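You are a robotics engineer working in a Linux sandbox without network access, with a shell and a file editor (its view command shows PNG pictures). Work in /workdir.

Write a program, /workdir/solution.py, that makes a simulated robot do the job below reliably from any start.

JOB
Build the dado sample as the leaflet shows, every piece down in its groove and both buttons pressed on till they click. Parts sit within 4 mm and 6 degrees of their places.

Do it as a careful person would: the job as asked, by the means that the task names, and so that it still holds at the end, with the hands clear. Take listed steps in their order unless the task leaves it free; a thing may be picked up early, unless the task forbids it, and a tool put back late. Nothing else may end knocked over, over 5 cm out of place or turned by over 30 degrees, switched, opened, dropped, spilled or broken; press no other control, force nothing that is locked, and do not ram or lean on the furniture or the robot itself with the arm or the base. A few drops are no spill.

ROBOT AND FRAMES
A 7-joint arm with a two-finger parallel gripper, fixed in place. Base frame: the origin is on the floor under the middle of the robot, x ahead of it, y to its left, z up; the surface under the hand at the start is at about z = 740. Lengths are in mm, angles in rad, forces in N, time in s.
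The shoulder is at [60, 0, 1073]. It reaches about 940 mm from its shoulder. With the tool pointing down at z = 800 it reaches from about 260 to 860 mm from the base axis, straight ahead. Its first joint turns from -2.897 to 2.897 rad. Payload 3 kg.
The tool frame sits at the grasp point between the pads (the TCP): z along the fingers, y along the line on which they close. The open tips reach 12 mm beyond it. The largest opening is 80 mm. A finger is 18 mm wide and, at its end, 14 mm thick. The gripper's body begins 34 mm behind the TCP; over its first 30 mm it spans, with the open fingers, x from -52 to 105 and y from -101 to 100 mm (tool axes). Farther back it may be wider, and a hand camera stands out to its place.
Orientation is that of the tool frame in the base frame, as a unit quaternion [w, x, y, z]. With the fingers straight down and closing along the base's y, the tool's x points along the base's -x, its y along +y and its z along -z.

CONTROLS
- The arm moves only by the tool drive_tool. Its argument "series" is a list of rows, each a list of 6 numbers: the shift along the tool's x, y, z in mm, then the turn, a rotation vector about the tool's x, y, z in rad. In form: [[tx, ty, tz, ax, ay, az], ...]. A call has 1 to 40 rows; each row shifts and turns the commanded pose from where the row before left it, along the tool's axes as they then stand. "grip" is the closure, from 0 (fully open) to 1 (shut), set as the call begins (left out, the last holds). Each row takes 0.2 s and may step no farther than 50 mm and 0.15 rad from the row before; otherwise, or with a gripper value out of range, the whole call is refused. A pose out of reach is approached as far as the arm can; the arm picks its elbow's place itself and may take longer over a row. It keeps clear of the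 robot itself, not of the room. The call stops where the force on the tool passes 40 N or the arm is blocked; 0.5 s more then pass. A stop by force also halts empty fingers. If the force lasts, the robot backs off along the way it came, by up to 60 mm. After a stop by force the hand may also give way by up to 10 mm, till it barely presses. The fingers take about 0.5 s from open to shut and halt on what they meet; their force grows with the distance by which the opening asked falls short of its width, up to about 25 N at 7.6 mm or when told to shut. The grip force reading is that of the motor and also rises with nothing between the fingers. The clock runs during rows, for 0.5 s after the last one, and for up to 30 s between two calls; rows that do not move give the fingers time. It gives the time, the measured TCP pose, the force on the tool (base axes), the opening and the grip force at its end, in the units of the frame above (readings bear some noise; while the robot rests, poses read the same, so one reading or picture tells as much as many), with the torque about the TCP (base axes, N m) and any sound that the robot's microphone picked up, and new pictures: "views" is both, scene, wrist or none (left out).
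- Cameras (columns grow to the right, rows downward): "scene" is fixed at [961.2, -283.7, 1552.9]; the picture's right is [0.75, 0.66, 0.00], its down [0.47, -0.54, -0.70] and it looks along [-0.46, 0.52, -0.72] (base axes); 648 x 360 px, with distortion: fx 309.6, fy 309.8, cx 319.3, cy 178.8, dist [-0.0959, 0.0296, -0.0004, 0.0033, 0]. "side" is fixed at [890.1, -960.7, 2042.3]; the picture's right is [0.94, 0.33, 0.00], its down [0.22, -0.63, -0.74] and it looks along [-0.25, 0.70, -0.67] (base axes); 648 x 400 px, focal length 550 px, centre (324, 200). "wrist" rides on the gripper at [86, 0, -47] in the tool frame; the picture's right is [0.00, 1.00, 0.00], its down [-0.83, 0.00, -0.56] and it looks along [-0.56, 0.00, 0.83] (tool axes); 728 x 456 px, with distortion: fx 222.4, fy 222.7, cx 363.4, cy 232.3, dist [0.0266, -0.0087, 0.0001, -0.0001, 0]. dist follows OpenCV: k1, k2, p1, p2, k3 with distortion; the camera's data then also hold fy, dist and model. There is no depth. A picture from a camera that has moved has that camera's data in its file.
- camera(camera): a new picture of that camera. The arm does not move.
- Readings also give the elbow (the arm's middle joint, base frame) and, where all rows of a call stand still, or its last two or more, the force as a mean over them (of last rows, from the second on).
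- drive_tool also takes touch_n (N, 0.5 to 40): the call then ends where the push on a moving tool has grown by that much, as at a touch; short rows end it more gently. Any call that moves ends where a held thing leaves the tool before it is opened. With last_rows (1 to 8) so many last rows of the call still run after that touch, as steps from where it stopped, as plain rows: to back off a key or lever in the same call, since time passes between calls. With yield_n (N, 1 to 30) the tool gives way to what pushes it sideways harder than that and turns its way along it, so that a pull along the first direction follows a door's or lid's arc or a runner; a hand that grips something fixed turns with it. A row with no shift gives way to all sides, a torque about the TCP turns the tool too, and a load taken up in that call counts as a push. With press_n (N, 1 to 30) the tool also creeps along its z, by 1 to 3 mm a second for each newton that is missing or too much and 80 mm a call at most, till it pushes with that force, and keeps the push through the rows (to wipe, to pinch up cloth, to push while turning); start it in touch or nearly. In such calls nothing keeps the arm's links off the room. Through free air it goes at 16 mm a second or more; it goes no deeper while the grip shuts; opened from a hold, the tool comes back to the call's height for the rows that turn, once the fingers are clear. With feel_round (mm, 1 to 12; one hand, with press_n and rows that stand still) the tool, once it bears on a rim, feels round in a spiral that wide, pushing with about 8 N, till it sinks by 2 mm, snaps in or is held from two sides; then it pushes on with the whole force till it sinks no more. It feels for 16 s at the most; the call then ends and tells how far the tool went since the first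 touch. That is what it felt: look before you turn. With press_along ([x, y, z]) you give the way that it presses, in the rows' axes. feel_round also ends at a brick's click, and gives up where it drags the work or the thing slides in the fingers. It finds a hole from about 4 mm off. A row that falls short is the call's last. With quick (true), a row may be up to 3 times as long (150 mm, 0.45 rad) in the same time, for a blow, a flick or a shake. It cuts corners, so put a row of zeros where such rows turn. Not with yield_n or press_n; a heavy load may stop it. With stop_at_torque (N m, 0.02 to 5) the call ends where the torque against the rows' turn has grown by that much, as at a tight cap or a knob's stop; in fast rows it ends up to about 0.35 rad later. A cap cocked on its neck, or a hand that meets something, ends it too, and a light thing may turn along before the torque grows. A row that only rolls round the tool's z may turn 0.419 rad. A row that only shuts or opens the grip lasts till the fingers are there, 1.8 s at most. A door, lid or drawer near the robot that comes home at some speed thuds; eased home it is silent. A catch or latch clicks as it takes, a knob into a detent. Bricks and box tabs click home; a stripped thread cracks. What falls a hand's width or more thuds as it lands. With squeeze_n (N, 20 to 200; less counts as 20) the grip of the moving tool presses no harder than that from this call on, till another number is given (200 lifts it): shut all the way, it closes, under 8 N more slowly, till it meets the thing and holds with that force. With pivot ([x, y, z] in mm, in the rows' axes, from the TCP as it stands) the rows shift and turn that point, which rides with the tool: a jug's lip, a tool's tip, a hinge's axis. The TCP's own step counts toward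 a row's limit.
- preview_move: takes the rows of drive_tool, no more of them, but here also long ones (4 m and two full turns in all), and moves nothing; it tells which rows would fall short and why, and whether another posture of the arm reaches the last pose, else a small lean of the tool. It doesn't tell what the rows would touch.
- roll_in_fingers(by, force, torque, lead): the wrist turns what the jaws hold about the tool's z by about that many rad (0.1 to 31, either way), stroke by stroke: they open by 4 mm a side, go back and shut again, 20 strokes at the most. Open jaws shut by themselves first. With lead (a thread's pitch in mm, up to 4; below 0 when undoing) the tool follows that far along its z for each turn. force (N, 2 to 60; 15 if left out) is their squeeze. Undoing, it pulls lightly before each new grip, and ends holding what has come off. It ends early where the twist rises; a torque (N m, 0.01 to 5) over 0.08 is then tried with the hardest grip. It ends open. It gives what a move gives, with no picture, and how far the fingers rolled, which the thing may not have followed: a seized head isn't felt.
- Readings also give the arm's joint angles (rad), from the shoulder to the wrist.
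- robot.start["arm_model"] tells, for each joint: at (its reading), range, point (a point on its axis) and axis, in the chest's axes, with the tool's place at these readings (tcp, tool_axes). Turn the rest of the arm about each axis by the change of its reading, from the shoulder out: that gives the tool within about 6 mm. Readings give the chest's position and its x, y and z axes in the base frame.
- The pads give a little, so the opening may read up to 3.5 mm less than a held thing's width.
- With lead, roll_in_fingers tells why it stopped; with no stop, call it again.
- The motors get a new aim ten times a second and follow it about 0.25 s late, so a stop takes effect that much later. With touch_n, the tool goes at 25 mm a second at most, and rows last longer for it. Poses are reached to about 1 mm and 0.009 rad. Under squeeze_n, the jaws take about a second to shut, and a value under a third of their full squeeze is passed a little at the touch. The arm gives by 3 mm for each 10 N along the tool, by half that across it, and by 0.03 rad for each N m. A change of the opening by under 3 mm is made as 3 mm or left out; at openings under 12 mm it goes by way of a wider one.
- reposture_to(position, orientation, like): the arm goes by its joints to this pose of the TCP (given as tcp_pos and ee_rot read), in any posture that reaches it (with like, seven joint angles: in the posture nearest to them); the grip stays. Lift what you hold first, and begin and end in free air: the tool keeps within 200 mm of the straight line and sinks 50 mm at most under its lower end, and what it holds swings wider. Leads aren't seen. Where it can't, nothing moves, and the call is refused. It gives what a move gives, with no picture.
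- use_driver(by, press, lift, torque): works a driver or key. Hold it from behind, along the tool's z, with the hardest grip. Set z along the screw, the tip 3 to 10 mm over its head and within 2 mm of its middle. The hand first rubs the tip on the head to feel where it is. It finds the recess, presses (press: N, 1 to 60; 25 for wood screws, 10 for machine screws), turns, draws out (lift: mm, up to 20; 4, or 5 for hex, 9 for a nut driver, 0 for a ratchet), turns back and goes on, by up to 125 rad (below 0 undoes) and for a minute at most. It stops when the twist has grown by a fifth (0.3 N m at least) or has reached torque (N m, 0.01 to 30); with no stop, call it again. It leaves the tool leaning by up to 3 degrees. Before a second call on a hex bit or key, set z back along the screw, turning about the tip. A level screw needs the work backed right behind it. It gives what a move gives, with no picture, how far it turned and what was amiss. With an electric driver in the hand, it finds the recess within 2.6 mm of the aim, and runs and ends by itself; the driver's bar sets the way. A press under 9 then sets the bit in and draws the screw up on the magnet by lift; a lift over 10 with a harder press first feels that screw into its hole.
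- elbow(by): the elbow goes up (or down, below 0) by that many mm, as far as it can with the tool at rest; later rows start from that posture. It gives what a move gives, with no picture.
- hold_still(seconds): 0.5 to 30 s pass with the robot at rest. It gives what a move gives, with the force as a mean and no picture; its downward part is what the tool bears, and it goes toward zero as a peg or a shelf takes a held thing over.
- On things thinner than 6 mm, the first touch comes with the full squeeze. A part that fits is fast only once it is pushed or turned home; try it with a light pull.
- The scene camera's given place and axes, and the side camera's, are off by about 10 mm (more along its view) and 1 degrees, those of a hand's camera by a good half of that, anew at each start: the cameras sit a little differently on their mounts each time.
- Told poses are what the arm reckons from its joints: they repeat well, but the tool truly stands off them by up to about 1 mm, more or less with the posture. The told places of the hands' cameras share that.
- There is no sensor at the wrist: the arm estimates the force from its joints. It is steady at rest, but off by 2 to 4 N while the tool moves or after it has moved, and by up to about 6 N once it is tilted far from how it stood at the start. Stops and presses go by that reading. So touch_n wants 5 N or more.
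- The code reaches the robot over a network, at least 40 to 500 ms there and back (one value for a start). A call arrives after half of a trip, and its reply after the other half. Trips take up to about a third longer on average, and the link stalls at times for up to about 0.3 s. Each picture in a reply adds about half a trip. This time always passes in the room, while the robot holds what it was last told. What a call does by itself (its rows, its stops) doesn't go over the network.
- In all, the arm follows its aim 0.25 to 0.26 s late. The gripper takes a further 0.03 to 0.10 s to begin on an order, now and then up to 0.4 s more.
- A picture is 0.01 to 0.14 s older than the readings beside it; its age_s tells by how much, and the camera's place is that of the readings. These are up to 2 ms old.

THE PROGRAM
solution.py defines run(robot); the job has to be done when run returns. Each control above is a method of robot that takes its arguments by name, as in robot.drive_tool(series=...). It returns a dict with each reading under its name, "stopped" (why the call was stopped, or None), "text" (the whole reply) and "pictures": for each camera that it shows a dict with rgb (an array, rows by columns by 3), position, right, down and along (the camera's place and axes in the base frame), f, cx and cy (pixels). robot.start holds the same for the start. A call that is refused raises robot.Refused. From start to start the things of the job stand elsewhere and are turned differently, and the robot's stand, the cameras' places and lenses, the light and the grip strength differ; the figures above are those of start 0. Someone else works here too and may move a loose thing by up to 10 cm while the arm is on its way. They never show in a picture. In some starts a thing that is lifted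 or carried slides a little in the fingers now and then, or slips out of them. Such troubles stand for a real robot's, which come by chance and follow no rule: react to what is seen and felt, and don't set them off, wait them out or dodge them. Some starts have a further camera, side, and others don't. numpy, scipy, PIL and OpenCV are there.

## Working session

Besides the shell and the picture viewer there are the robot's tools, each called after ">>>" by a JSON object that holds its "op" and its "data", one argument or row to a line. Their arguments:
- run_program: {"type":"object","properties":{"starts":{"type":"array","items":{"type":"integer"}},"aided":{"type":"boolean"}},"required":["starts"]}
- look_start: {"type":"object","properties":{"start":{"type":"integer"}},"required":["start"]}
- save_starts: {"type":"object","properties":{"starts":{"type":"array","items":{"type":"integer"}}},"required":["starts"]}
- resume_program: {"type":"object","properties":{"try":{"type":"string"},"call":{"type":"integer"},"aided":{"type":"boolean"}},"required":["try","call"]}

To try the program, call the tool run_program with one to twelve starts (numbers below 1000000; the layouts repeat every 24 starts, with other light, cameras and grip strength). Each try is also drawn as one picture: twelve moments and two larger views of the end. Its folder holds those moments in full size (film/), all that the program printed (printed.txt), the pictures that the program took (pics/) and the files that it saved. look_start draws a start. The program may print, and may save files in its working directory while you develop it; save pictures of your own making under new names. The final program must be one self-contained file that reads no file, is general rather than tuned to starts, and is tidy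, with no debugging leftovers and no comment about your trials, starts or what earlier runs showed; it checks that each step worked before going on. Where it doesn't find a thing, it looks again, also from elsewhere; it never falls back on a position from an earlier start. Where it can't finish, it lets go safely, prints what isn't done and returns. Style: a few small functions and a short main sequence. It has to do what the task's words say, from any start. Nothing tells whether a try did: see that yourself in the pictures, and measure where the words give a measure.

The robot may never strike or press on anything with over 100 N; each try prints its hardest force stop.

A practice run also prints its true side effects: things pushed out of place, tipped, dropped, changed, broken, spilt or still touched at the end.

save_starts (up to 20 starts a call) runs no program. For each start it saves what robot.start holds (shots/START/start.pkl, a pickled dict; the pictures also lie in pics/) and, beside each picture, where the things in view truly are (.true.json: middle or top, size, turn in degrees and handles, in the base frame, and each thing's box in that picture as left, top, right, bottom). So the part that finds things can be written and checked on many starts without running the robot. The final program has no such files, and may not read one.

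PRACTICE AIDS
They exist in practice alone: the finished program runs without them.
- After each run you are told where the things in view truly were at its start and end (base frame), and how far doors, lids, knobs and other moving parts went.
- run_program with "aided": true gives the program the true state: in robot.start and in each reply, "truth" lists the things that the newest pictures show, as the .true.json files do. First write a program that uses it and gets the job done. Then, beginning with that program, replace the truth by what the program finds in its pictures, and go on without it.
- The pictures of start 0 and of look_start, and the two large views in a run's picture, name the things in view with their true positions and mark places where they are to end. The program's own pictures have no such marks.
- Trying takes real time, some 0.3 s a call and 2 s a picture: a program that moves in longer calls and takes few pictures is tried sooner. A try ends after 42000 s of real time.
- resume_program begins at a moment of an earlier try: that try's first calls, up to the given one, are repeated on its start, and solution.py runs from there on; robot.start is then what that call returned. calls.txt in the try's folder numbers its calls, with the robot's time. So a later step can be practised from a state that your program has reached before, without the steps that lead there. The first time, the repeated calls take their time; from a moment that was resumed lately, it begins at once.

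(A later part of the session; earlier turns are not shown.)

View /workdir/v/z.png

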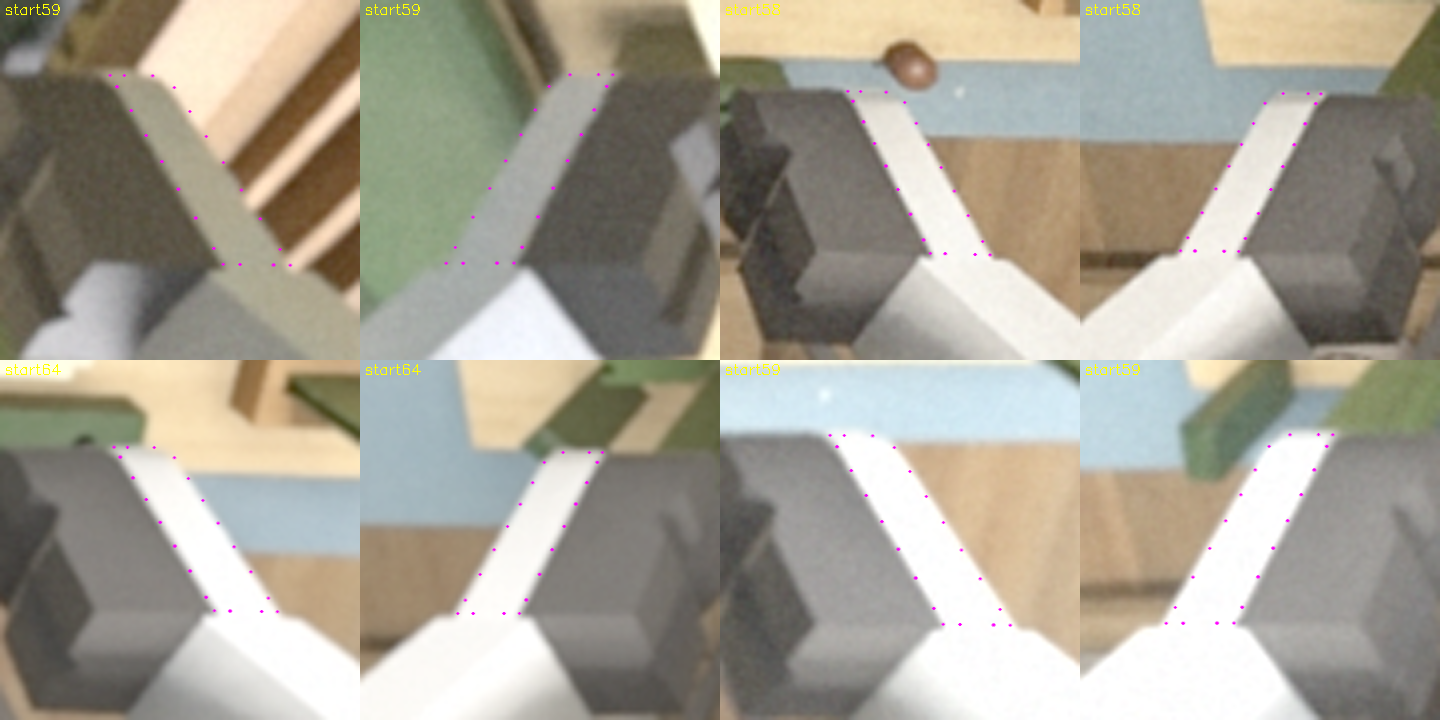

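```bash
cd /workdir; cat src/i_plan.py; export OMP_NUM_THREADS=1; S=1 C=2 python sh.py 039_start59:69:all 039_start59:70:all 039_start59:71:all 039_start59:38:all
```

```text
# ---------------------------------------------------------------- how to get a part to a place

PAD_AHEAD = 3.0
LEANS = (0, 10, 20, 27, 35, 45, 55, 63, 70, 80)
FINGER_GAPS = (10.0, 6.0, 4.0, 2.5)
WORK_ROOM = Boxes.of([(-290, 290, -200, -55, -20, 40)])
BEHIND = Boxes.of([(-300, 300, 40, 500, -100, 100)])
Hold = namedtuple("Hold", "tool width cost")  # the tool's pose in the part's frame and the width between the pads
Effort = namedtuple("Effort", "cost blockers room", defaults=([], NOTHING))
OUT_OF_REACH = Effort(np.inf)
Move = namedtuple("Move", "like hold place last blockers room")
Shove = namedtuple("Shove", "tool opening shift press")
Stroke = namedtuple("Stroke", "rake hold place shift")
RAKE_HOLDS = [Hold(frame((-115, 0, 19.5)) @ turned(Z, yaw) @ turned(Y, 180 - lean) @ frame(-PAD_AHEAD * Z), 24, 0)
              for yaw, lean in ((0, 20), (180, -20), (180, -35), (180, -48), (0, 0), (180, 0))]
RAKE_SETS = [(slope, turn) for slope in (30, 20, 42, 55) for turn in (180, 90, 270) if slope > 20 or turn != 180]


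@functools.cache
def holds_of(kind):
    shape, found = kind.shape, []
    for axis in np.flatnonzero(shape.size < 60)[:1 if kind.round else 3]:
        spots = [(shape.middle[k],) if k == axis else values for k, values in enumerate(kind.spots)]
        for ranked, side, quarter, angle in itertools.product(itertools.product(*map(enumerate, spots)), (1, -1), range(4), LEANS):
            (ranks, spot), y, z = zip(*ranked), side * np.eye(3)[axis], np.eye(3)[axis - 1]
            tool = frame(spot, np.c_[np.cross(y, z), y, z]) @ turned(Y, 90 * quarter + angle) @ frame(-PAD_AHEAD * Z)
            end_in_sight = abs(spot[0]) < 20 or min(spot[0] * tool[0, [0, 2]]) > -1
            if end_in_sight and PALM.at(tool).gap(shape.bulk) > 2.5:
                found.append(Hold(tool, shape.size[axis], 0.1 * sum(ranks)))
    return found


def room_for(tool, width, obstacles):
    """The widest opening that leaves the fingers as much room outside as inside, and the hand's clearance then."""
    gaps = [hand_boxes(width + 2 * gap).at(tool).gap(obstacles, 12) for gap in FINGER_GAPS]
    best = np.argmax(np.minimum(gaps, FINGER_GAPS) + 0.01 * np.array(gaps))
    return width + 2 * FINGER_GAPS[best], gaps[best]


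def rests_for(bench, part, keep_clear=NOTHING):
    """Poses in which the part can be put down for a while, on flat ground away from edges and tall things, each with a cost."""
    shape, pitch, rests = part.kind.shape, 8, []
    plan = lattice((-596, 600, -316, 120), pitch)
    grid = apply(bench.kit, plan)
    spots, level = grid.reshape(-1, 3), bench.kit[2, 3] + 1
    spots[:, 2] = ground(Boxes.join([bench.boxes(part), BEHIND.grown(-30).at(bench.kit), keep_clear]), spots)
    cost = np.maximum(130 - pitch * ndimage.distance_transform_edt(grid[..., 2] < level + 50), 0).ravel() / 60
    cost += np.maximum(np.abs(np.linalg.norm(spots[:, :2], axis=1) - 540) - 100, 0) / 100
    cost += np.maximum(120 + Boxes.of([(*TABLE_SPAN[:4], -200, 200)]).depth(plan.reshape(-1, 3)), 0) / 60
    cost += np.linalg.norm(plan + 130 * Y, axis=2).ravel() / 600 + np.where(spots[:, 2] < level, 0, np.inf)
    for face, yaw in itertools.product(part.kind.faces + part.kind.ends, range(0, 360, 30)):
        R, lift = turned(Z, yaw)[:3, :3] @ face, np.abs(face[2]) @ shape.size / 2
        footprint = (np.abs(lattice((-200, 201, -200, 201), pitch) @ R) < shape.size / 2 + 12).all(2).astype(np.uint8)
        flat = cv2.morphologyEx(grid[..., 2], cv2.MORPH_GRADIENT, footprint, borderValue=0).ravel() < 1
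        free = np.flatnonzero(flat & np.isfinite(cost) & (not part.kind.round or abs(face[2, 2]) > 0.9))
        for k in free[fittest(spots[free] / 4, -cost[free], 4, 1)]:
            rests.append((frame(spots[k] + lift * Z, bench.kit[:3, :3] @ R) @ frame(-shape.middle), cost[k] + 6 * (lift > 100)))
    return rests + cradles(bench, part)


def cradles(bench, part):
    """Rests over the racks' empty slots: for a button on its side, where it can't roll, and for the top rail on a tenon."""
    if part.kind not in (BUTTON, TOP_RAIL):
        return []
    height, axis, yaws, cost = (26.8, X, (90, 270), 0.5) if part.kind is BUTTON else (154.5, Y, (0, 180), 6)
    spots = apply(bench.kit, [(x, y, height) for x in (-RACK_X, RACK_X) for y in RACK_YS[:2]])
    return [(frame(spot, bench.kit[:3, :3]) @ turned(Z, yaw) @ turned(axis, side) @ frame(-part.kind.shape.middle), cost)
            for spot in spots[ground(bench.boxes(part), spots) < bench.kit[2, 3] + 19] for yaw in yaws for side in (90, 270)]


def next_faces(bench, button):
    """Poses that take a button on towards its foot: from its head onto its side, and from there upright."""
    shape, goals = button.kind.shape, []
    rests = cradles(bench, button) if button.pose[2, 2] < -0.2 else [rest for rest in rests_for(bench, button) if rest[0][2, 2] > 0.9]
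    for (rest, cost), tip in itertools.product(rests, (0, 10, -10, 20, -20, 27, -27)):
        tipped = rest @ button.kind.about_middle(turned(X, tip))
        low, level = (apply(T, shape.corners)[:, 2].min() for T in (tipped, rest))
        if tipped[2, 2] > button.pose[2, 2] + 0.25:
            goals.append((shifted(tipped, (level - low) * Z), cost + abs(tip) / 30))
    return goals


def cheapest_way(cost, first, last):
    """The cost of the cheapest chain (place, hold), (next place, same hold), ... from a first place to a last, and the chain."""
    reach, trail, best, way = np.where(first, 0, np.inf).astype(cost.dtype), [], np.inf, []
    while len(trail) < 4 and reach.min() < best:
        trail.append((reach, (reach[:, None] + cost).min(0)))
        reach = (trail[-1][1] + cost).min(1)
        place = np.where(last, reach, np.inf).argmin()
        if last[place] and reach[place] < best:
            best, way = reach[place], []
            for before, held in trail[::-1]:
                hold = (held + cost[place]).argmin()
                way = [((before + cost[:, hold]).argmin(), hold), (place, hold)] + way
                place = way[0][0]
    return best, way


class Planner:
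    """Finds how to bring a part to one of some goals, by way of rests and with loose parts moved aside if need be."""

    def __init__(self, joints, bench, part, movable=(), mouth=0, holds=()):
        self.joints, self.bench, self.part, self.holds = joints, bench, part, holds or holds_of(part.kind)
        self.headroom = max(120, mouth + 38)
        self.movable = {other: other.boxes.grown(2.5 * (other.kind.shape.size[2] > 55)) for other in movable}
        self.fixed = bench.boxes(part, *movable)
        self.tools = np.array([hold.tool for hold in self.holds])

    def leanings(self, place):
        """For each hold, how far the hand leans and the part's weight twists it; infinite under the table or out of reach."""
        tools = place @ self.tools
        lowest = (tools[:, 2, :3] @ hand_boxes(30).corners().T).min(1) + tools[:, 2, 3]
        lean, tilt = np.arccos(np.clip(-tools[:, 2, 2], -1, 1)), np.abs(tools[:, 2, 1])
        lever = np.linalg.norm((tools[:, :3, 3] - apply(place, self.part.kind.shape.middle))[:, :2], axis=1)
        return np.where(((lowest > TABLE_Z) | (tilt > 0.1)) & (lean < 1.6) & (tilt < 0.65) & self.joints.within_reach(tools),
                        lean * (1 + lean) + 2 * tilt + lever / 40 + [hold.cost for hold in self.holds], np.inf)

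    def hand_at(self, place, hold):
        """The hand's boxes, or None if it would touch what can't be moved."""
        hand = hand_boxes(hold.width + 2 * FINGER_GAPS[-1]).at(place @ hold.tool)
        return hand if hand.gap(self.fixed, 2) > 1.2 and hand.gap(ROBOT_FOOT) > 25 else None

    def effort(self, place, hold, headroom=120):
        """How awkward this hold is there and above (infinite: can't be done), the loose parts in its way, and the room it takes."""
        tool, hand = place @ hold.tool, self.hand_at(place, hold)
        if not hand:
            return Effort(np.inf)
        strain = 0
        for height in (headroom, 50, 0):
            low = self.joints.posture(shifted(tool, height * Z))
            strain = max(strain, self.joints.strain(low))
            if strain > 2 or self.joints.links(low).gap(self.fixed) < 10:
                return OUT_OF_REACH
        room = Boxes.join([hand.grown(0.5), self.joints.links(low).grown(8)])
        lifted = self.part.kind.shape.bulk.at(shifted(place, 7 * Z)).grown(-2.5)
        blockers = [other for other, boxes in self.movable.items() if min(room.gap(boxes, 1), lifted.gap(other.boxes, 1)) < 0]
        staying = Boxes.join([self.fixed, *(boxes for other, boxes in self.movable.items() if other not in blockers)])
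        tight = max(0, 3 / (room_for(tool, hold.width, staying)[1] + 0.5) - 0.5)
        return Effort(tight + max(0, strain - 0.25) + 6 * len(blockers), blockers, room)

    def first_move(self, start, goals, rests):
        """The first move of the best way from a pose, if there is one, given (pose, cost) of the goals and of the rests."""
        alike, turns = self.part.kind.alike, self.tools[:, :3, :3]
        places, prices = zip(*[(start @ like, 0) for like in alike], *goals, *rests)
        cost = np.array([self.leanings(place) + price + 1.7 for place, price in zip(places, prices)], np.float32)
        for k, miss in itertools.product(range(len(alike)), self.part.misses):
            cost[k] += 3 * ((places[k][:3, :3] @ turns * miss[:3, :3]).sum((1, 2)) > 2.9)
        index, known, failures, best = np.arange(len(places)) - len(alike), {}, np.zeros(len(places)), (np.inf, [])
        last = (index >= 0) & (index < len(goals))
        while len(known) < 8000:
            least, way = cheapest_way(cost, index < 0, last)
            if best[0] <= least + 0.01 + len(known) / 1000:
                break
            for place, hold in sorted(set(way) - set(known)):
                effort = known[place, hold] = self.effort(places[place], self.holds[hold], self.headroom if last[place] else 120)
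                cost[place, hold] += effort.cost - 0.2
                cost[place] += 3 * (effort is OUT_OF_REACH) * (turns == turns[hold]).all((1, 2))
                if effort.cost == np.inf:
                    failures[place] += 1
                    if failures[place] == 40:
                        cost[place, [k for k in np.flatnonzero(cost[place] < np.inf) if not self.hand_at(places[place], self.holds[k])]] = np.inf
                    break
            else:
                best = min(best, (sum(cost[stop] for stop in way), way))
        way, efforts = best[1], [known[stop] for stop in best[1]]
        return way and Move(alike[way[0][0]], self.holds[way[0][1]], places[way[1][0]], len(way) == 2,
                            sum((e.blockers for e in efforts), []), Boxes.join(e.room for e in efforts))

    def touches(self, shift):
        """Where fingertips slide the part by a shift, behind it or on it, with their opening and the force to press with."""
        part, way, others = self.part, unit(shift), self.bench.boxes(self.part)
        corners, across = part.boxes.corners(), np.cross(unit(shift), Z)
        half, top, opening = np.ptp(corners @ way) / 2, corners[:, 2].max(), 80 * (np.ptp(corners @ across) > 120)
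        behind = part.middle * (1, 1, 0) - (half + 18) * way
        swept = lattice((-15, 35 + np.linalg.norm(shift), -15 - opening / 2, 16 + opening / 2), 3).reshape(-1, 3) @ (way, across, Z)
        floor = ground(others, behind + swept).max()
        if top > floor + 5 and np.abs(across @ part.pose[:3, :3]).max() > 0.98:
            yield behind + (floor + 1.7) * Z, opening, 0
        for ahead in (0, half - 9) * bool(half > 0.8 * np.ptp(corners[:, 2])):
            point = part.middle + ahead * way
            height = ground(part.boxes, point[None])[0]
            if height > part.middle[2]:
                yield point * (1, 1, 0) + height * Z, 0, 7

    def shove_by(self, shift):
        """How the hand can slide the part by a shift, if it can."""
        way, others = unit(shift), self.bench.boxes(self.part)
        for lean, (point, opening, press), yaw in itertools.product((0, 25, -25, 45, -45), self.touches(shift), (0, 180, 90, 270)):
            tool = tips_at(point, frame(rot=np.c_[way, np.cross(way, Z), -Z]) @ turned(Z, yaw) @ turned(Y, lean), opening)
            lead = hand_boxes(opening).at(tool).gap(self.part.boxes)
            path = [shifted(tool, k * (shift + (lead + 2) * way)) for k in np.linspace(0, 1, 8)]
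            if (lead > (-3 if press else 2) and not (opening and yaw % 180)
                    and all(hand_boxes(opening).at(T).gap(others) > 1 for T in path)
                    and all(self.joints.strain(self.joints.posture(T)) < 2 for T in (tool, path[-1], shifted(tool, 60 * Z)))):
                return Shove(tool, opening, (path[-1] - tool)[:3, 3], press)
        return None

    def slides(self, lengths, bearings):
        """The shifts over the ground for which the part has room, each with its pose after it."""
        part, others = self.part, self.bench.boxes(self.part)
        for length, bearing in itertools.product(lengths, bearings):
            shift = length * turned(Z, bearing)[:3, 0]
            end = levelled(part.kind, shifted(part.pose, shift), others)
            free = min(part.boxes.at(frame(k * shift + 3 * Z)).gap(others) for k in np.linspace(0, 1, 12)) > min(0, part.boxes.gap(others))
            on_table = Boxes.of([(*TABLE_SPAN[:4], -200, 200)]).at(self.bench.kit).depth(part.middle[None] + shift)[0] < -12
            if free and on_table and part.kind.shape.bulk.at(end).gap(others) > -1:
                yield shift, end

    def first_shove(self, goals, rests):
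        """The shortest slide by hand after which there is a way, if there is one."""
        heading = bearing_of(self.part.pose[:3, np.abs(self.part.pose[2, :3]).argmin()])
        for shift, end in self.slides((10, 20, 32, 50, 75, 110), heading + np.array((0, 90, 180, 270, 45, 135, 225, 315))):
            shove = self.shove_by(shift)
            if shove and self.first_move(end, goals, rests):
                return shove
        return None

    def stroke_by(self, shift, rail, hold):
        """How a rail in this hold, sloping down, can draw or sweep the part by a shift, if it can."""
        part, way, raker = self.part, unit(shift), Planner(self.joints, self.bench, rail, holds=[hold])
        foot = part.middle * (1, 1, 0) + (part.boxes.corners()[:, 2].min() + 2) * Z
        body, others = Boxes.join([rail.kind.shape.bulk, hand_boxes(hold.width).at(hold.tool)]), self.bench.boxes(part, rail)
        for slope, turn in RAKE_SETS:
            place = frame(foot) @ turned(Z, bearing_of(way) + turn) @ frame(14 * X) @ turned(Y, slope) @ frame(-136.5 * X)
            back = next((by for by in range(0, 150, 3) if body.at(shifted(place, -by * way)).gap(part.boxes) > 0), None)
            if back is not None and raker.leanings(shifted(place, -back * way))[0] < np.inf:
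                lag = 18 * way * (turn == 180)  # a rail that draws rides up a little first
                path = [shifted(place, step - back * way) for step in np.linspace(-14 * way, shift + lag, 14)]
                if all(body.at(T).gap(others) > 1 for T in path) and max(raker.effort(T, hold).cost for T in (path[0], path[-1])) < np.inf:
                    return Stroke(rail, hold, path[0], (path[-1] - path[0])[:3, 3])
        return None

    def strokes(self, goals, rests):
        """Strokes with the top rail, in easy holds first: those after which there is a way, then those that bring the part nearer."""
        part, options, nearer = self.part, [], []
        for rail, hold in itertools.product([other for other in self.movable if other.kind is TOP_RAIL], RAKE_HOLDS):
            taker = Planner(self.joints, self.bench, rail, self.bench.loose(rail, part), holds=[hold])
            cost = min(taker.leanings(rail.pose @ like)[0] + taker.effort(rail.pose @ like, hold).cost for like in TOP_RAIL.alike)
            options += [(cost, rail, hold)] * bool(cost < np.inf)
        slides = sorted(self.slides((30, 60, 100, 150), bearing_of(self.bench.kit[:3, 0]) + np.arange(0, 360, 22.5)),
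                        key=lambda slide: np.linalg.norm((part.middle + slide[0])[:2]))
        for _, rail, hold in sorted(options, key=lambda option: option[0]):
            strokes = [(stroke, end) for shift, end in slides for stroke in [self.stroke_by(shift, rail, hold)] if stroke]
            yield from itertools.islice((stroke for stroke, end in strokes if self.first_move(end, goals, rests)), 1)
            nearer += [stroke for stroke, _ in strokes[:1] if unit(part.middle[:2]) @ stroke.shift[:2] < -30]
        yield from nearer

    def best_rest(self, rests):
        """The best of the rests that can be reached with the first hold, if any."""
        rests = sorted(((self.leanings(place)[0] + price, place) for place, price in rests), key=lambda rest: rest[0])
        return next((place for cost, place in rests if cost < np.inf and self.effort(place, self.holds[0]).cost < np.inf), None)
```

View /workdir/v/z.png

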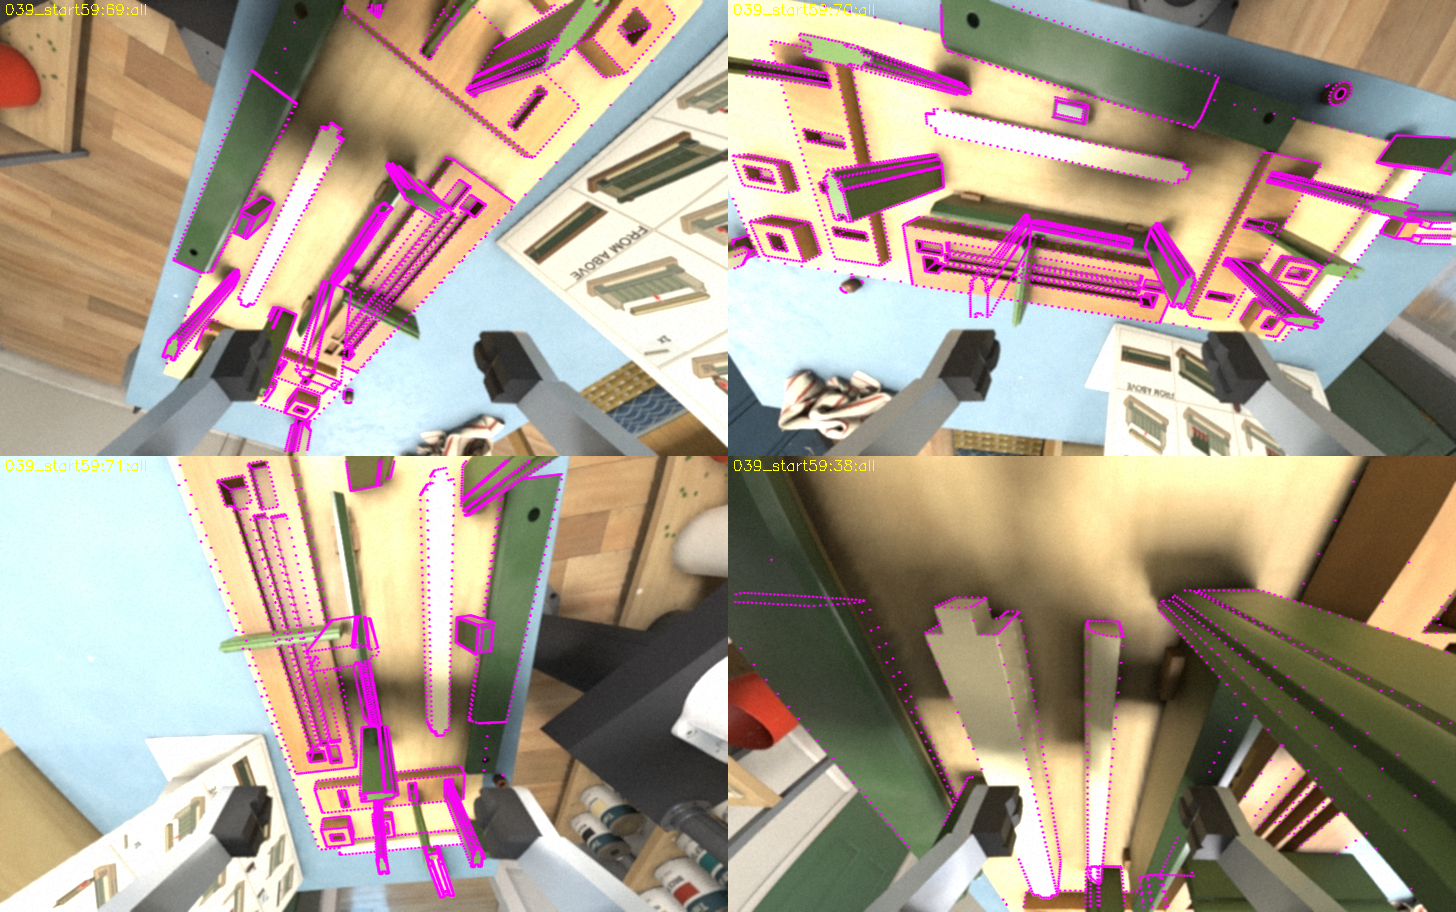

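```bash
cd /workdir; for f in runs/03[0-9]*/log.txt runs/02[6-9]*/log.txt; do awk -v f=$(echo $f | cut -d/ -f2) '($4=="locate"||$3=="sought"){for(i=4;i<=NF;i++) if($i ~ /^@/){s=$(i-1)}; if (s+0<1.7) print f, $0}' $f; done | cut -c1-120 | grep -v start59
```

```text
030_start12 1935 1018 #97 locate beadb 1.4 @(-48,-202,20) tilt 90 yaw -24 moved 76.0
030_start12 1989 1064    sought beadb 1.0 @(-57,-104,6) tilt 90 yaw 56
030_start12 2021 1098 #100 locate beadb 1.4 @(-52,-100,6) tilt 90 yaw 49 moved 6.2
030_start13 2404 1502 #114 locate butto 0.9 @(266,-201,11) tilt 90 yaw -135 moved 16.6
030_start13 2447 1551    sought butto 1.4 @(259,-200,20) tilt 84 yaw 151
030_start13 2469 1582 #117 locate butto 1.2 @(260,-200,21) tilt 75 yaw 135 moved 1.6
030_start13 2517 1641    sought butto 1.0 @(-543,121,-1) tilt 85 yaw -146
030_start13 2535 1666 #120 locate butto 1.1 @(-435,-4,9) tilt 66 yaw 86 moved 165.7
030_start13 2579 1720    sought butto 1.5 @(259,-200,21) tilt 88 yaw 162
030_start13 2600 1750 #123 locate butto 1.0 @(267,-200,11) tilt 90 yaw -167 moved 13.2
030_start13 2655 1824    sought butto 0.9 @(-581,150,-1) tilt 90 yaw -135
030_start13 2678 1856 #128 locate butto 0.6 @(-608,53,8) tilt 96 yaw -88 moved 101.3
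030_start13 2720 1904    sought butto 0.9 @(263,-200,26) tilt 38 yaw 98
030_start13 2743 1935 #131 locate butto 1.3 @(358,-311,0) tilt 109 yaw -144 moved 148.4
030_start13 2792 1996    sought butto 1.1 @(-551,132,-1) tilt 90 yaw -57
030_start13 2811 2025 #134 locate butto 0.5 @(-614,-16,-3) tilt 64 yaw 62 moved 161.5
030_start13 2851 2077    sought butto 1.4 @(258,-201,21) tilt 92 yaw -168
030_start13 2872 2106 #137 locate butto 0.9 @(261,-202,23) tilt 98 yaw 86 moved 4.2
030_start13 2929 2179    sought butto 0.9 @(-580,148,-1) tilt 90 yaw 45
030_start13 2951 2208 #142 locate butto 0.4 @(-555,125,0) tilt 45 yaw -120 moved 33.9
030_start13 2993 2258    sought butto 1.2 @(258,-202,17) tilt 91 yaw -2
030_start13 3019 2289 #145 locate butto 0.7 @(264,-201,11) tilt 90 yaw -135 moved 8.5
030_start13 3068 2350    sought butto 1.2 @(260,-200,24) tilt 98 yaw -169
030_start13 3090 2380 #148 locate butto 1.5 @(260,-200,26) tilt 76 yaw 176 moved 2.6
030_start15 1136  664 #54 locate beadb 0.8 @(-69,-203,20) tilt 90 yaw 169 moved 160.9
030_start16 1403  930 #76 locate beadb 1.0 @(-316,-57,61) tilt 0 yaw 176 moved 67.7
032_start29  632  348 #34 locate beadb 1.6 @(-265,-80,61) tilt 180 yaw 1 moved 0.2
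038_start28  477  104 #9 locate post 1.4 @(186,-91,89) tilt 0 yaw -53 moved 0.2
038_start28  554  161    sought post 1.6 @(186,-90,89) tilt 0 yaw -53
038_start28  584  203 #12 locate post 1.5 @(186,-91,89) tilt 0 yaw -53 moved 0.4
038_start30  513  246 #21 locate beadb 1.6 @(-265,-80,61) tilt 0 yaw -0 moved 0.5
038_start30  723  478 #45 locate beadb 1.6 @(-265,-80,61) tilt 0 yaw 0 moved 0.1
038_start30  750  503 #48 locate beadb 1.6 @(-265,-20,61) tilt 180 yaw -0 moved 0.2
038_start33 1733 1456 #118 locate top r 1.6 @(-72,-200,14) tilt 0 yaw -180 moved 73.9
039_start70  884  592 #55 locate beadb 1.6 @(-265,-20,61) tilt 0 yaw -0 moved 0.4
029_start11 3361 2104 #163 locate butto 1.5 @(-265,-200,28) tilt 119 yaw 92 moved 0.6
029_start11 3404 2150    sought butto 0.8 @(-262,-202,11) tilt 90 yaw 136
029_start11 3427 2179 #166 locate butto 0.7 @(-291,-166,42) tilt 91 yaw 90 moved 56.3
029_start11 3477 2237    sought butto 0.7 @(-592,197,-0) tilt 90 yaw 104
029_start11 3496 2260 #169 locate butto 0.9 @(-583,197,2) tilt 53 yaw 119 moved 9.4
029_start11 3540 2310    sought butto 0.8 @(-594,202,-0) tilt 90 yaw -44
029_start11 3562 2337 #172 locate butto 0.1 @(-567,173,-3) tilt 53 yaw -152 moved 40.2
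029_start11 3619 2408    sought butto 0.8 @(-591,192,-0) tilt 90 yaw -52
029_start11 3640 2430 #177 locate butto -0.1 @(-569,255,-2) tilt 180 yaw 54 moved 67.0
029_start11 3683 2480    sought butto 1.2 @(-267,-202,15) tilt 90 yaw -178
029_start11 3705 2507 #180 locate butto 0.7 @(-270,-202,15) tilt 81 yaw 26 moved 3.9
029_start11 3753 2564    sought butto 0.9 @(-591,193,-0) tilt 90 yaw -72
029_start11 3773 2589 #183 locate butto 0.9 @(-610,123,12) tilt 90 yaw -74 moved 73.3
029_start11 3816 2636    sought butto 0.8 @(-591,187,-2) tilt 91 yaw -55
029_start11 3838 2664 #186 locate butto 0.8 @(-555,224,8) tilt 154 yaw 123 moved 52.6
029_start11 3897 2734    sought butto 1.3 @(-263,-201,20) tilt 85 yaw 170
029_start11 3920 2763 #191 locate butto 1.0 @(-296,-115,33) tilt 82 yaw -117 moved 93.3
029_start11 3964 2809    sought butto 0.7 @(-591,180,-0) tilt 90 yaw 136
029_start11 3988 2834 #194 locate butto 0.4 @(-580,205,-0) tilt 90 yaw 112 moved 26.9
029_start11 4041 2894    sought butto 0.8 @(-198,-5,11) tilt 90 yaw 136
029_start11 4068 2926 #197 locate butto 1.1 @(-92,19,191) tilt 100 yaw 87 moved 210.0
029_start11 4112 2971    sought butto 0.6 @(-110,147,3) tilt 114 yaw -12
029_start11 4134 2999 #200 locate butto 1.0 @(-87,3,190) tilt 139 yaw -90 moved 237.5
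029_start11 4200 3068    sought butto 0.9 @(-591,192,-0) tilt 90 yaw 136
029_start11 4223 3095 #205 locate butto -0.6 @(-632,114,-11) tilt 41 yaw 56 moved 88.5
029_start11 4273 3143    sought butto 0.5 @(-262,-202,11) tilt 90 yaw 136
029_start11 4302 3177 #208 locate butto 0.5 @(-271,-200,11) tilt 90 yaw 136 moved 8.6
029_start11 4355 3236    sought butto 0.8 @(-577,193,-0) tilt 90 yaw 125
029_start11 4381 3262 #211 locate butto -0.2 @(-601,91,-0) tilt 90 yaw -91 moved 105.0
029_start11 4435 3315    sought butto 0.8 @(-589,193,-0) tilt 90 yaw -57
029_start11 4463 3346 #214 locate butto 0.2 @(-560,160,-1) tilt 63 yaw 171 moved 44.2
029_start11 4528 3417    sought butto 1.4 @(-263,-202,20) tilt 88 yaw 175
029_start11 4555 3448 #219 locate butto 1.2 @(-381,-310,6) tilt 108 yaw 87 moved 160.8
029_start11 4607 3500    sought butto 0.9 @(-263,-203,11) tilt 90 yaw 136
029_start11 4636 3533 #222 locate butto 0.8 @(-147,-310,0) tilt 111 yaw -68 moved 158.3
029_start11 4692 3591    sought butto 1.0 @(-264,-200,27) tilt 13 yaw -3
029_start11 4719 3624 #225 locate butto 1.2 @(-264,-200,27) tilt 9 yaw -5 moved 0.4
029_start11 4768 3672    sought butto 0.2 @(-120,129,0) tilt 138 yaw -105
029_start11 4790 3698 #228 locate butto 1.4 @(-135,-27,186) tilt 47 yaw -69 moved 243.0
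029_start11 4855 3769    sought butto 0.6 @(-586,177,9) tilt 90 yaw -133
029_start11 4880 3795 #233 locate butto -0.4 @(-610,74,12) tilt 44 yaw -18 moved 105.5
029_start13 2485 1589 #114 locate butto 1.5 @(-264,-200,28) tilt 120 yaw 93 moved 0.8
029_start13 2534 1638    sought butto 0.7 @(-213,5,11) tilt 90 yaw -126
029_start13 2565 1676 #117 locate butto 1.1 @(-147,16,207) tilt 90 yaw 54 moved 207.2
029_start13 2620 1735    sought butto 1.0 @(-550,133,-1) tilt 90 yaw 122
029_start13 2638 1753 #118 locate butto 0.9 @(-613,142,4) tilt 79 yaw -90 moved 63.5
```

```bash
cd /workdir; for f in runs/03[289]*/log.txt; do echo -n "$(echo $f | cut -d/ -f2) "; grep " stock " $f | grep -E "skirt|chair|top r|shoe" | sed -E 's/.*stock //; s/ tilt 0//' | tr '\n' '|'; echo; done | cut -c1-200
```

```text
032_start12 skirt 2.8 @(-0,-92,24) yaw 0|chair 2.9 @(-0,-243,9) yaw 0|top r 2.0 @(0,-184,14) yaw -0|shoe  2.3 @(-0,-135,9) yaw 0|
032_start15 skirt 2.9 @(-0,-92,24) yaw -0|chair 3.3 @(-0,-243,9) yaw 0|top r 2.3 @(-0,-184,14) yaw -0|shoe  2.7 @(-0,-136,9) yaw -0|
032_start17 skirt 2.9 @(-0,-92,24) yaw 0|chair 3.2 @(-0,-243,9) yaw -0|top r 2.0 @(-0,-184,14) yaw 180|shoe  2.2 @(0,-135,9) yaw 0|
032_start26 skirt 3.1 @(-0,-92,24) yaw 0|chair 3.4 @(0,-243,9) yaw -0|top r 2.2 @(-0,-184,14) yaw -180|shoe  2.2 @(0,-136,9) yaw 0|
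032_start27 skirt 3.1 @(-0,-92,24) yaw 0|chair 3.4 @(0,-243,9) yaw -0|top r 2.2 @(-0,-184,14) yaw -0|shoe  2.6 @(0,-136,9) yaw 0|
032_start29 skirt 2.9 @(-0,-92,24) yaw 0|chair 3.1 @(-0,-243,9) yaw -0|top r 2.2 @(-0,-184,14) yaw 180|shoe  2.5 @(24,-144,9) yaw 2|
032_start32 skirt 3.1 @(-0,-92,24) yaw 0|chair 2.7 @(43,-245,9) yaw 179|top r 2.1 @(0,-184,14) yaw -0|shoe  2.4 @(-0,-136,9) yaw 0|
032_start34 skirt 2.9 @(-0,-92,24) yaw 0|chair 3.2 @(-63,-275,7) tilt 17 yaw -6|top r 2.3 @(-0,-184,14) yaw 180|shoe  2.7 @(-0,-136,9) yaw 0|
032_start35 skirt 2.9 @(-0,-92,24) yaw 0|chair 3.2 @(-56,-262,9) yaw 176|top r 2.2 @(0,-184,14) yaw 180|shoe  2.3 @(-0,-136,9) yaw 0|
032_start40 skirt 3.0 @(-0,-92,24) yaw 0|chair 3.3 @(-0,-243,9) yaw 0|top r 2.3 @(-0,-184,14) yaw -0|shoe  2.4 @(0,-136,9) yaw -0|
032_start46 skirt 2.7 @(-0,-92,24) yaw 0|chair 3.1 @(-0,-243,9) yaw -0|top r 2.1 @(-0,-184,14) yaw 180|shoe  2.3 @(-0,-136,10) yaw -0|
032_start47 skirt 3.1 @(-0,-92,24) yaw -0|chair 3.4 @(-0,-243,9) yaw 0|top r 2.3 @(-0,-184,14) yaw -0|shoe  2.8 @(-0,-136,9) yaw -0|
038_start24 skirt 3.0 @(-0,-92,24) yaw 0|chair 3.2 @(-0,-243,9) yaw -0|top r 2.3 @(-0,-184,14) yaw -0|shoe  2.6 @(-0,-136,9) yaw 0|
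038_start25 skirt 3.0 @(-0,-92,24) yaw 0|chair 3.0 @(-168,-297,-3) yaw -179|top r 2.1 @(-0,-184,14) yaw 180|shoe  2.4 @(-0,-136,9) yaw 0|
038_start28 skirt 2.5 @(-0,-92,24) yaw 0|chair 2.9 @(-0,-243,9) yaw 0|top r 1.9 @(-0,-184,14) yaw 180|shoe  2.1 @(-0,-136,9) yaw -0|
038_start30 skirt 2.7 @(-0,-92,24) yaw 0|chair 2.9 @(-85,-279,6) tilt 15 yaw 174|top r 2.3 @(-50,-175,14) yaw -178|shoe  2.5 @(-0,-136,9) yaw 0|
038_start31 skirt 2.9 @(-0,-92,24) yaw -0|chair 3.3 @(-0,-243,9) yaw -0|top r 2.0 @(27,-179,14) yaw 179|shoe  2.4 @(-0,-136,9) yaw -0|
038_start33 skirt 3.1 @(-0,-92,24) yaw 0|chair 3.3 @(-0,-243,9) yaw -0|top r 2.2 @(-0,-184,14) yaw 0|shoe  2.6 @(-0,-136,9) yaw -0|
038_start36 skirt 3.0 @(-0,-92,24) yaw 0|chair 3.2 @(-0,-243,9) yaw -0|top r 2.2 @(-0,-184,14) yaw -0|shoe  2.6 @(-0,-136,9) yaw -0|
038_start37 skirt 2.8 @(-0,-92,24) yaw 0|chair 2.7 @(12,-277,3) tilt 33 yaw -0|top r 2.2 @(-0,-184,14) yaw 180|shoe  2.6 @(-0,-136,10) yaw -0|
038_start38 skirt 3.0 @(-0,-92,24) yaw 0|chair 3.3 @(59,-275,7) tilt 17 yaw 175|top r 2.2 @(-0,-184,14) yaw 180|shoe  2.6 @(-0,-136,9) yaw -0|
038_start42 skirt 3.2 @(-0,-92,24) yaw 0|chair 3.4 @(-0,-243,9) yaw 0|top r 2.2 @(-0,-184,14) yaw -0|shoe  2.7 @(-0,-136,9) yaw 0|
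038_start43 skirt 3.0 @(0,-92,24) yaw 0|chair 3.3 @(162,-271,7) tilt 18 yaw 7|top r 2.2 @(-0,-184,14) yaw 0|shoe  2.6 @(-0,-136,9) yaw -0|
038_start45 skirt 3.1 @(-0,-92,24) yaw 0|chair 3.2 @(-0,-243,9) yaw -0|top r 2.3 @(34,-178,14) yaw -179|shoe  2.7 @(-0,-136,9) yaw 0|
039_start39 skirt 3.2 @(-0,-92,24) yaw 0|chair 3.2 @(-0,-243,9) yaw -0|top r 2.3 @(-0,-184,14) yaw 180|shoe  2.7 @(-0,-136,9) yaw 0|
039_start41 skirt 3.0 @(0,-92,24) yaw 0|chair 3.0 @(-0,-243,9) yaw -0|top r 2.2 @(-0,-184,14) yaw 180|shoe  2.6 @(-0,-136,9) yaw 0|
039_start44 skirt 2.9 @(-0,-92,24) yaw 0|chair 3.3 @(37,-256,9) yaw 176|top r 2.3 @(-0,-184,14) yaw 0|shoe  2.6 @(-0,-136,9) yaw 0|
039_start50 skirt 2.9 @(-0,-92,24) yaw -0|chair 3.1 @(-0,-243,9) yaw -0|top r 2.2 @(-0,-184,14) yaw 180|shoe  2.4 @(-0,-136,9) yaw 0|
039_start51 skirt 2.9 @(-0,-92,24) yaw 0|chair 3.4 @(-0,-243,9) yaw 0|top r 2.2 @(0,-184,14) yaw -0|shoe  2.6 @(-0,-136,9) yaw 0|
039_start53 skirt 3.1 @(-0,-92,24) yaw 0|chair 3.3 @(-0,-243,9) yaw -0|top r 2.3 @(-0,-184,14) yaw 0|shoe  2.7 @(24,-144,9) yaw 2|
039_start56 skirt 3.0 @(-0,-92,24) yaw 0|chair 2.9 @(43,-245,9) yaw 179|top r 2.2 @(0,-184,14) yaw -0|shoe  2.7 @(-0,-136,9) yaw 0|
039_start58 skirt 2.9 @(-0,-92,24) yaw 0|chair 3.0 @(-63,-275,6) tilt 17 yaw -6|top r 2.4 @(-0,-184,14) yaw -0|shoe  2.8 @(-0,-136,9) yaw -0|
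039_start59 skirt 2.5 @(-7,-266,10) tilt 91 yaw -4|chair 0.3 @(-50,-100,54) tilt 108 yaw 2|top r 1.7 @(0,-185,14) yaw 180|shoe  1.9 @(-0,-135,10) yaw 0|
039_start64 skirt 2.8 @(-0,-92,24) yaw 0|chair 3.3 @(0,-243,9) yaw -0|top r 2.2 @(-0,-184,14) yaw 180|shoe  2.5 @(-0,-135,9) yaw -0|
039_start70 skirt 2.9 @(-0,-92,24) yaw 0|chair 3.1 @(-0,-243,9) yaw 0|top r 2.3 @(-0,-184,14) yaw -0|shoe  2.8 @(-0,-136,9) yaw 0|
039_start71 skirt 2.7 @(0,-92,24) yaw 0|chair 3.2 @(0,-243,9) yaw 0|top r 2.2 @(0,-184,14) yaw 180|shoe  2.4 @(0,-136,9) yaw -0|
```

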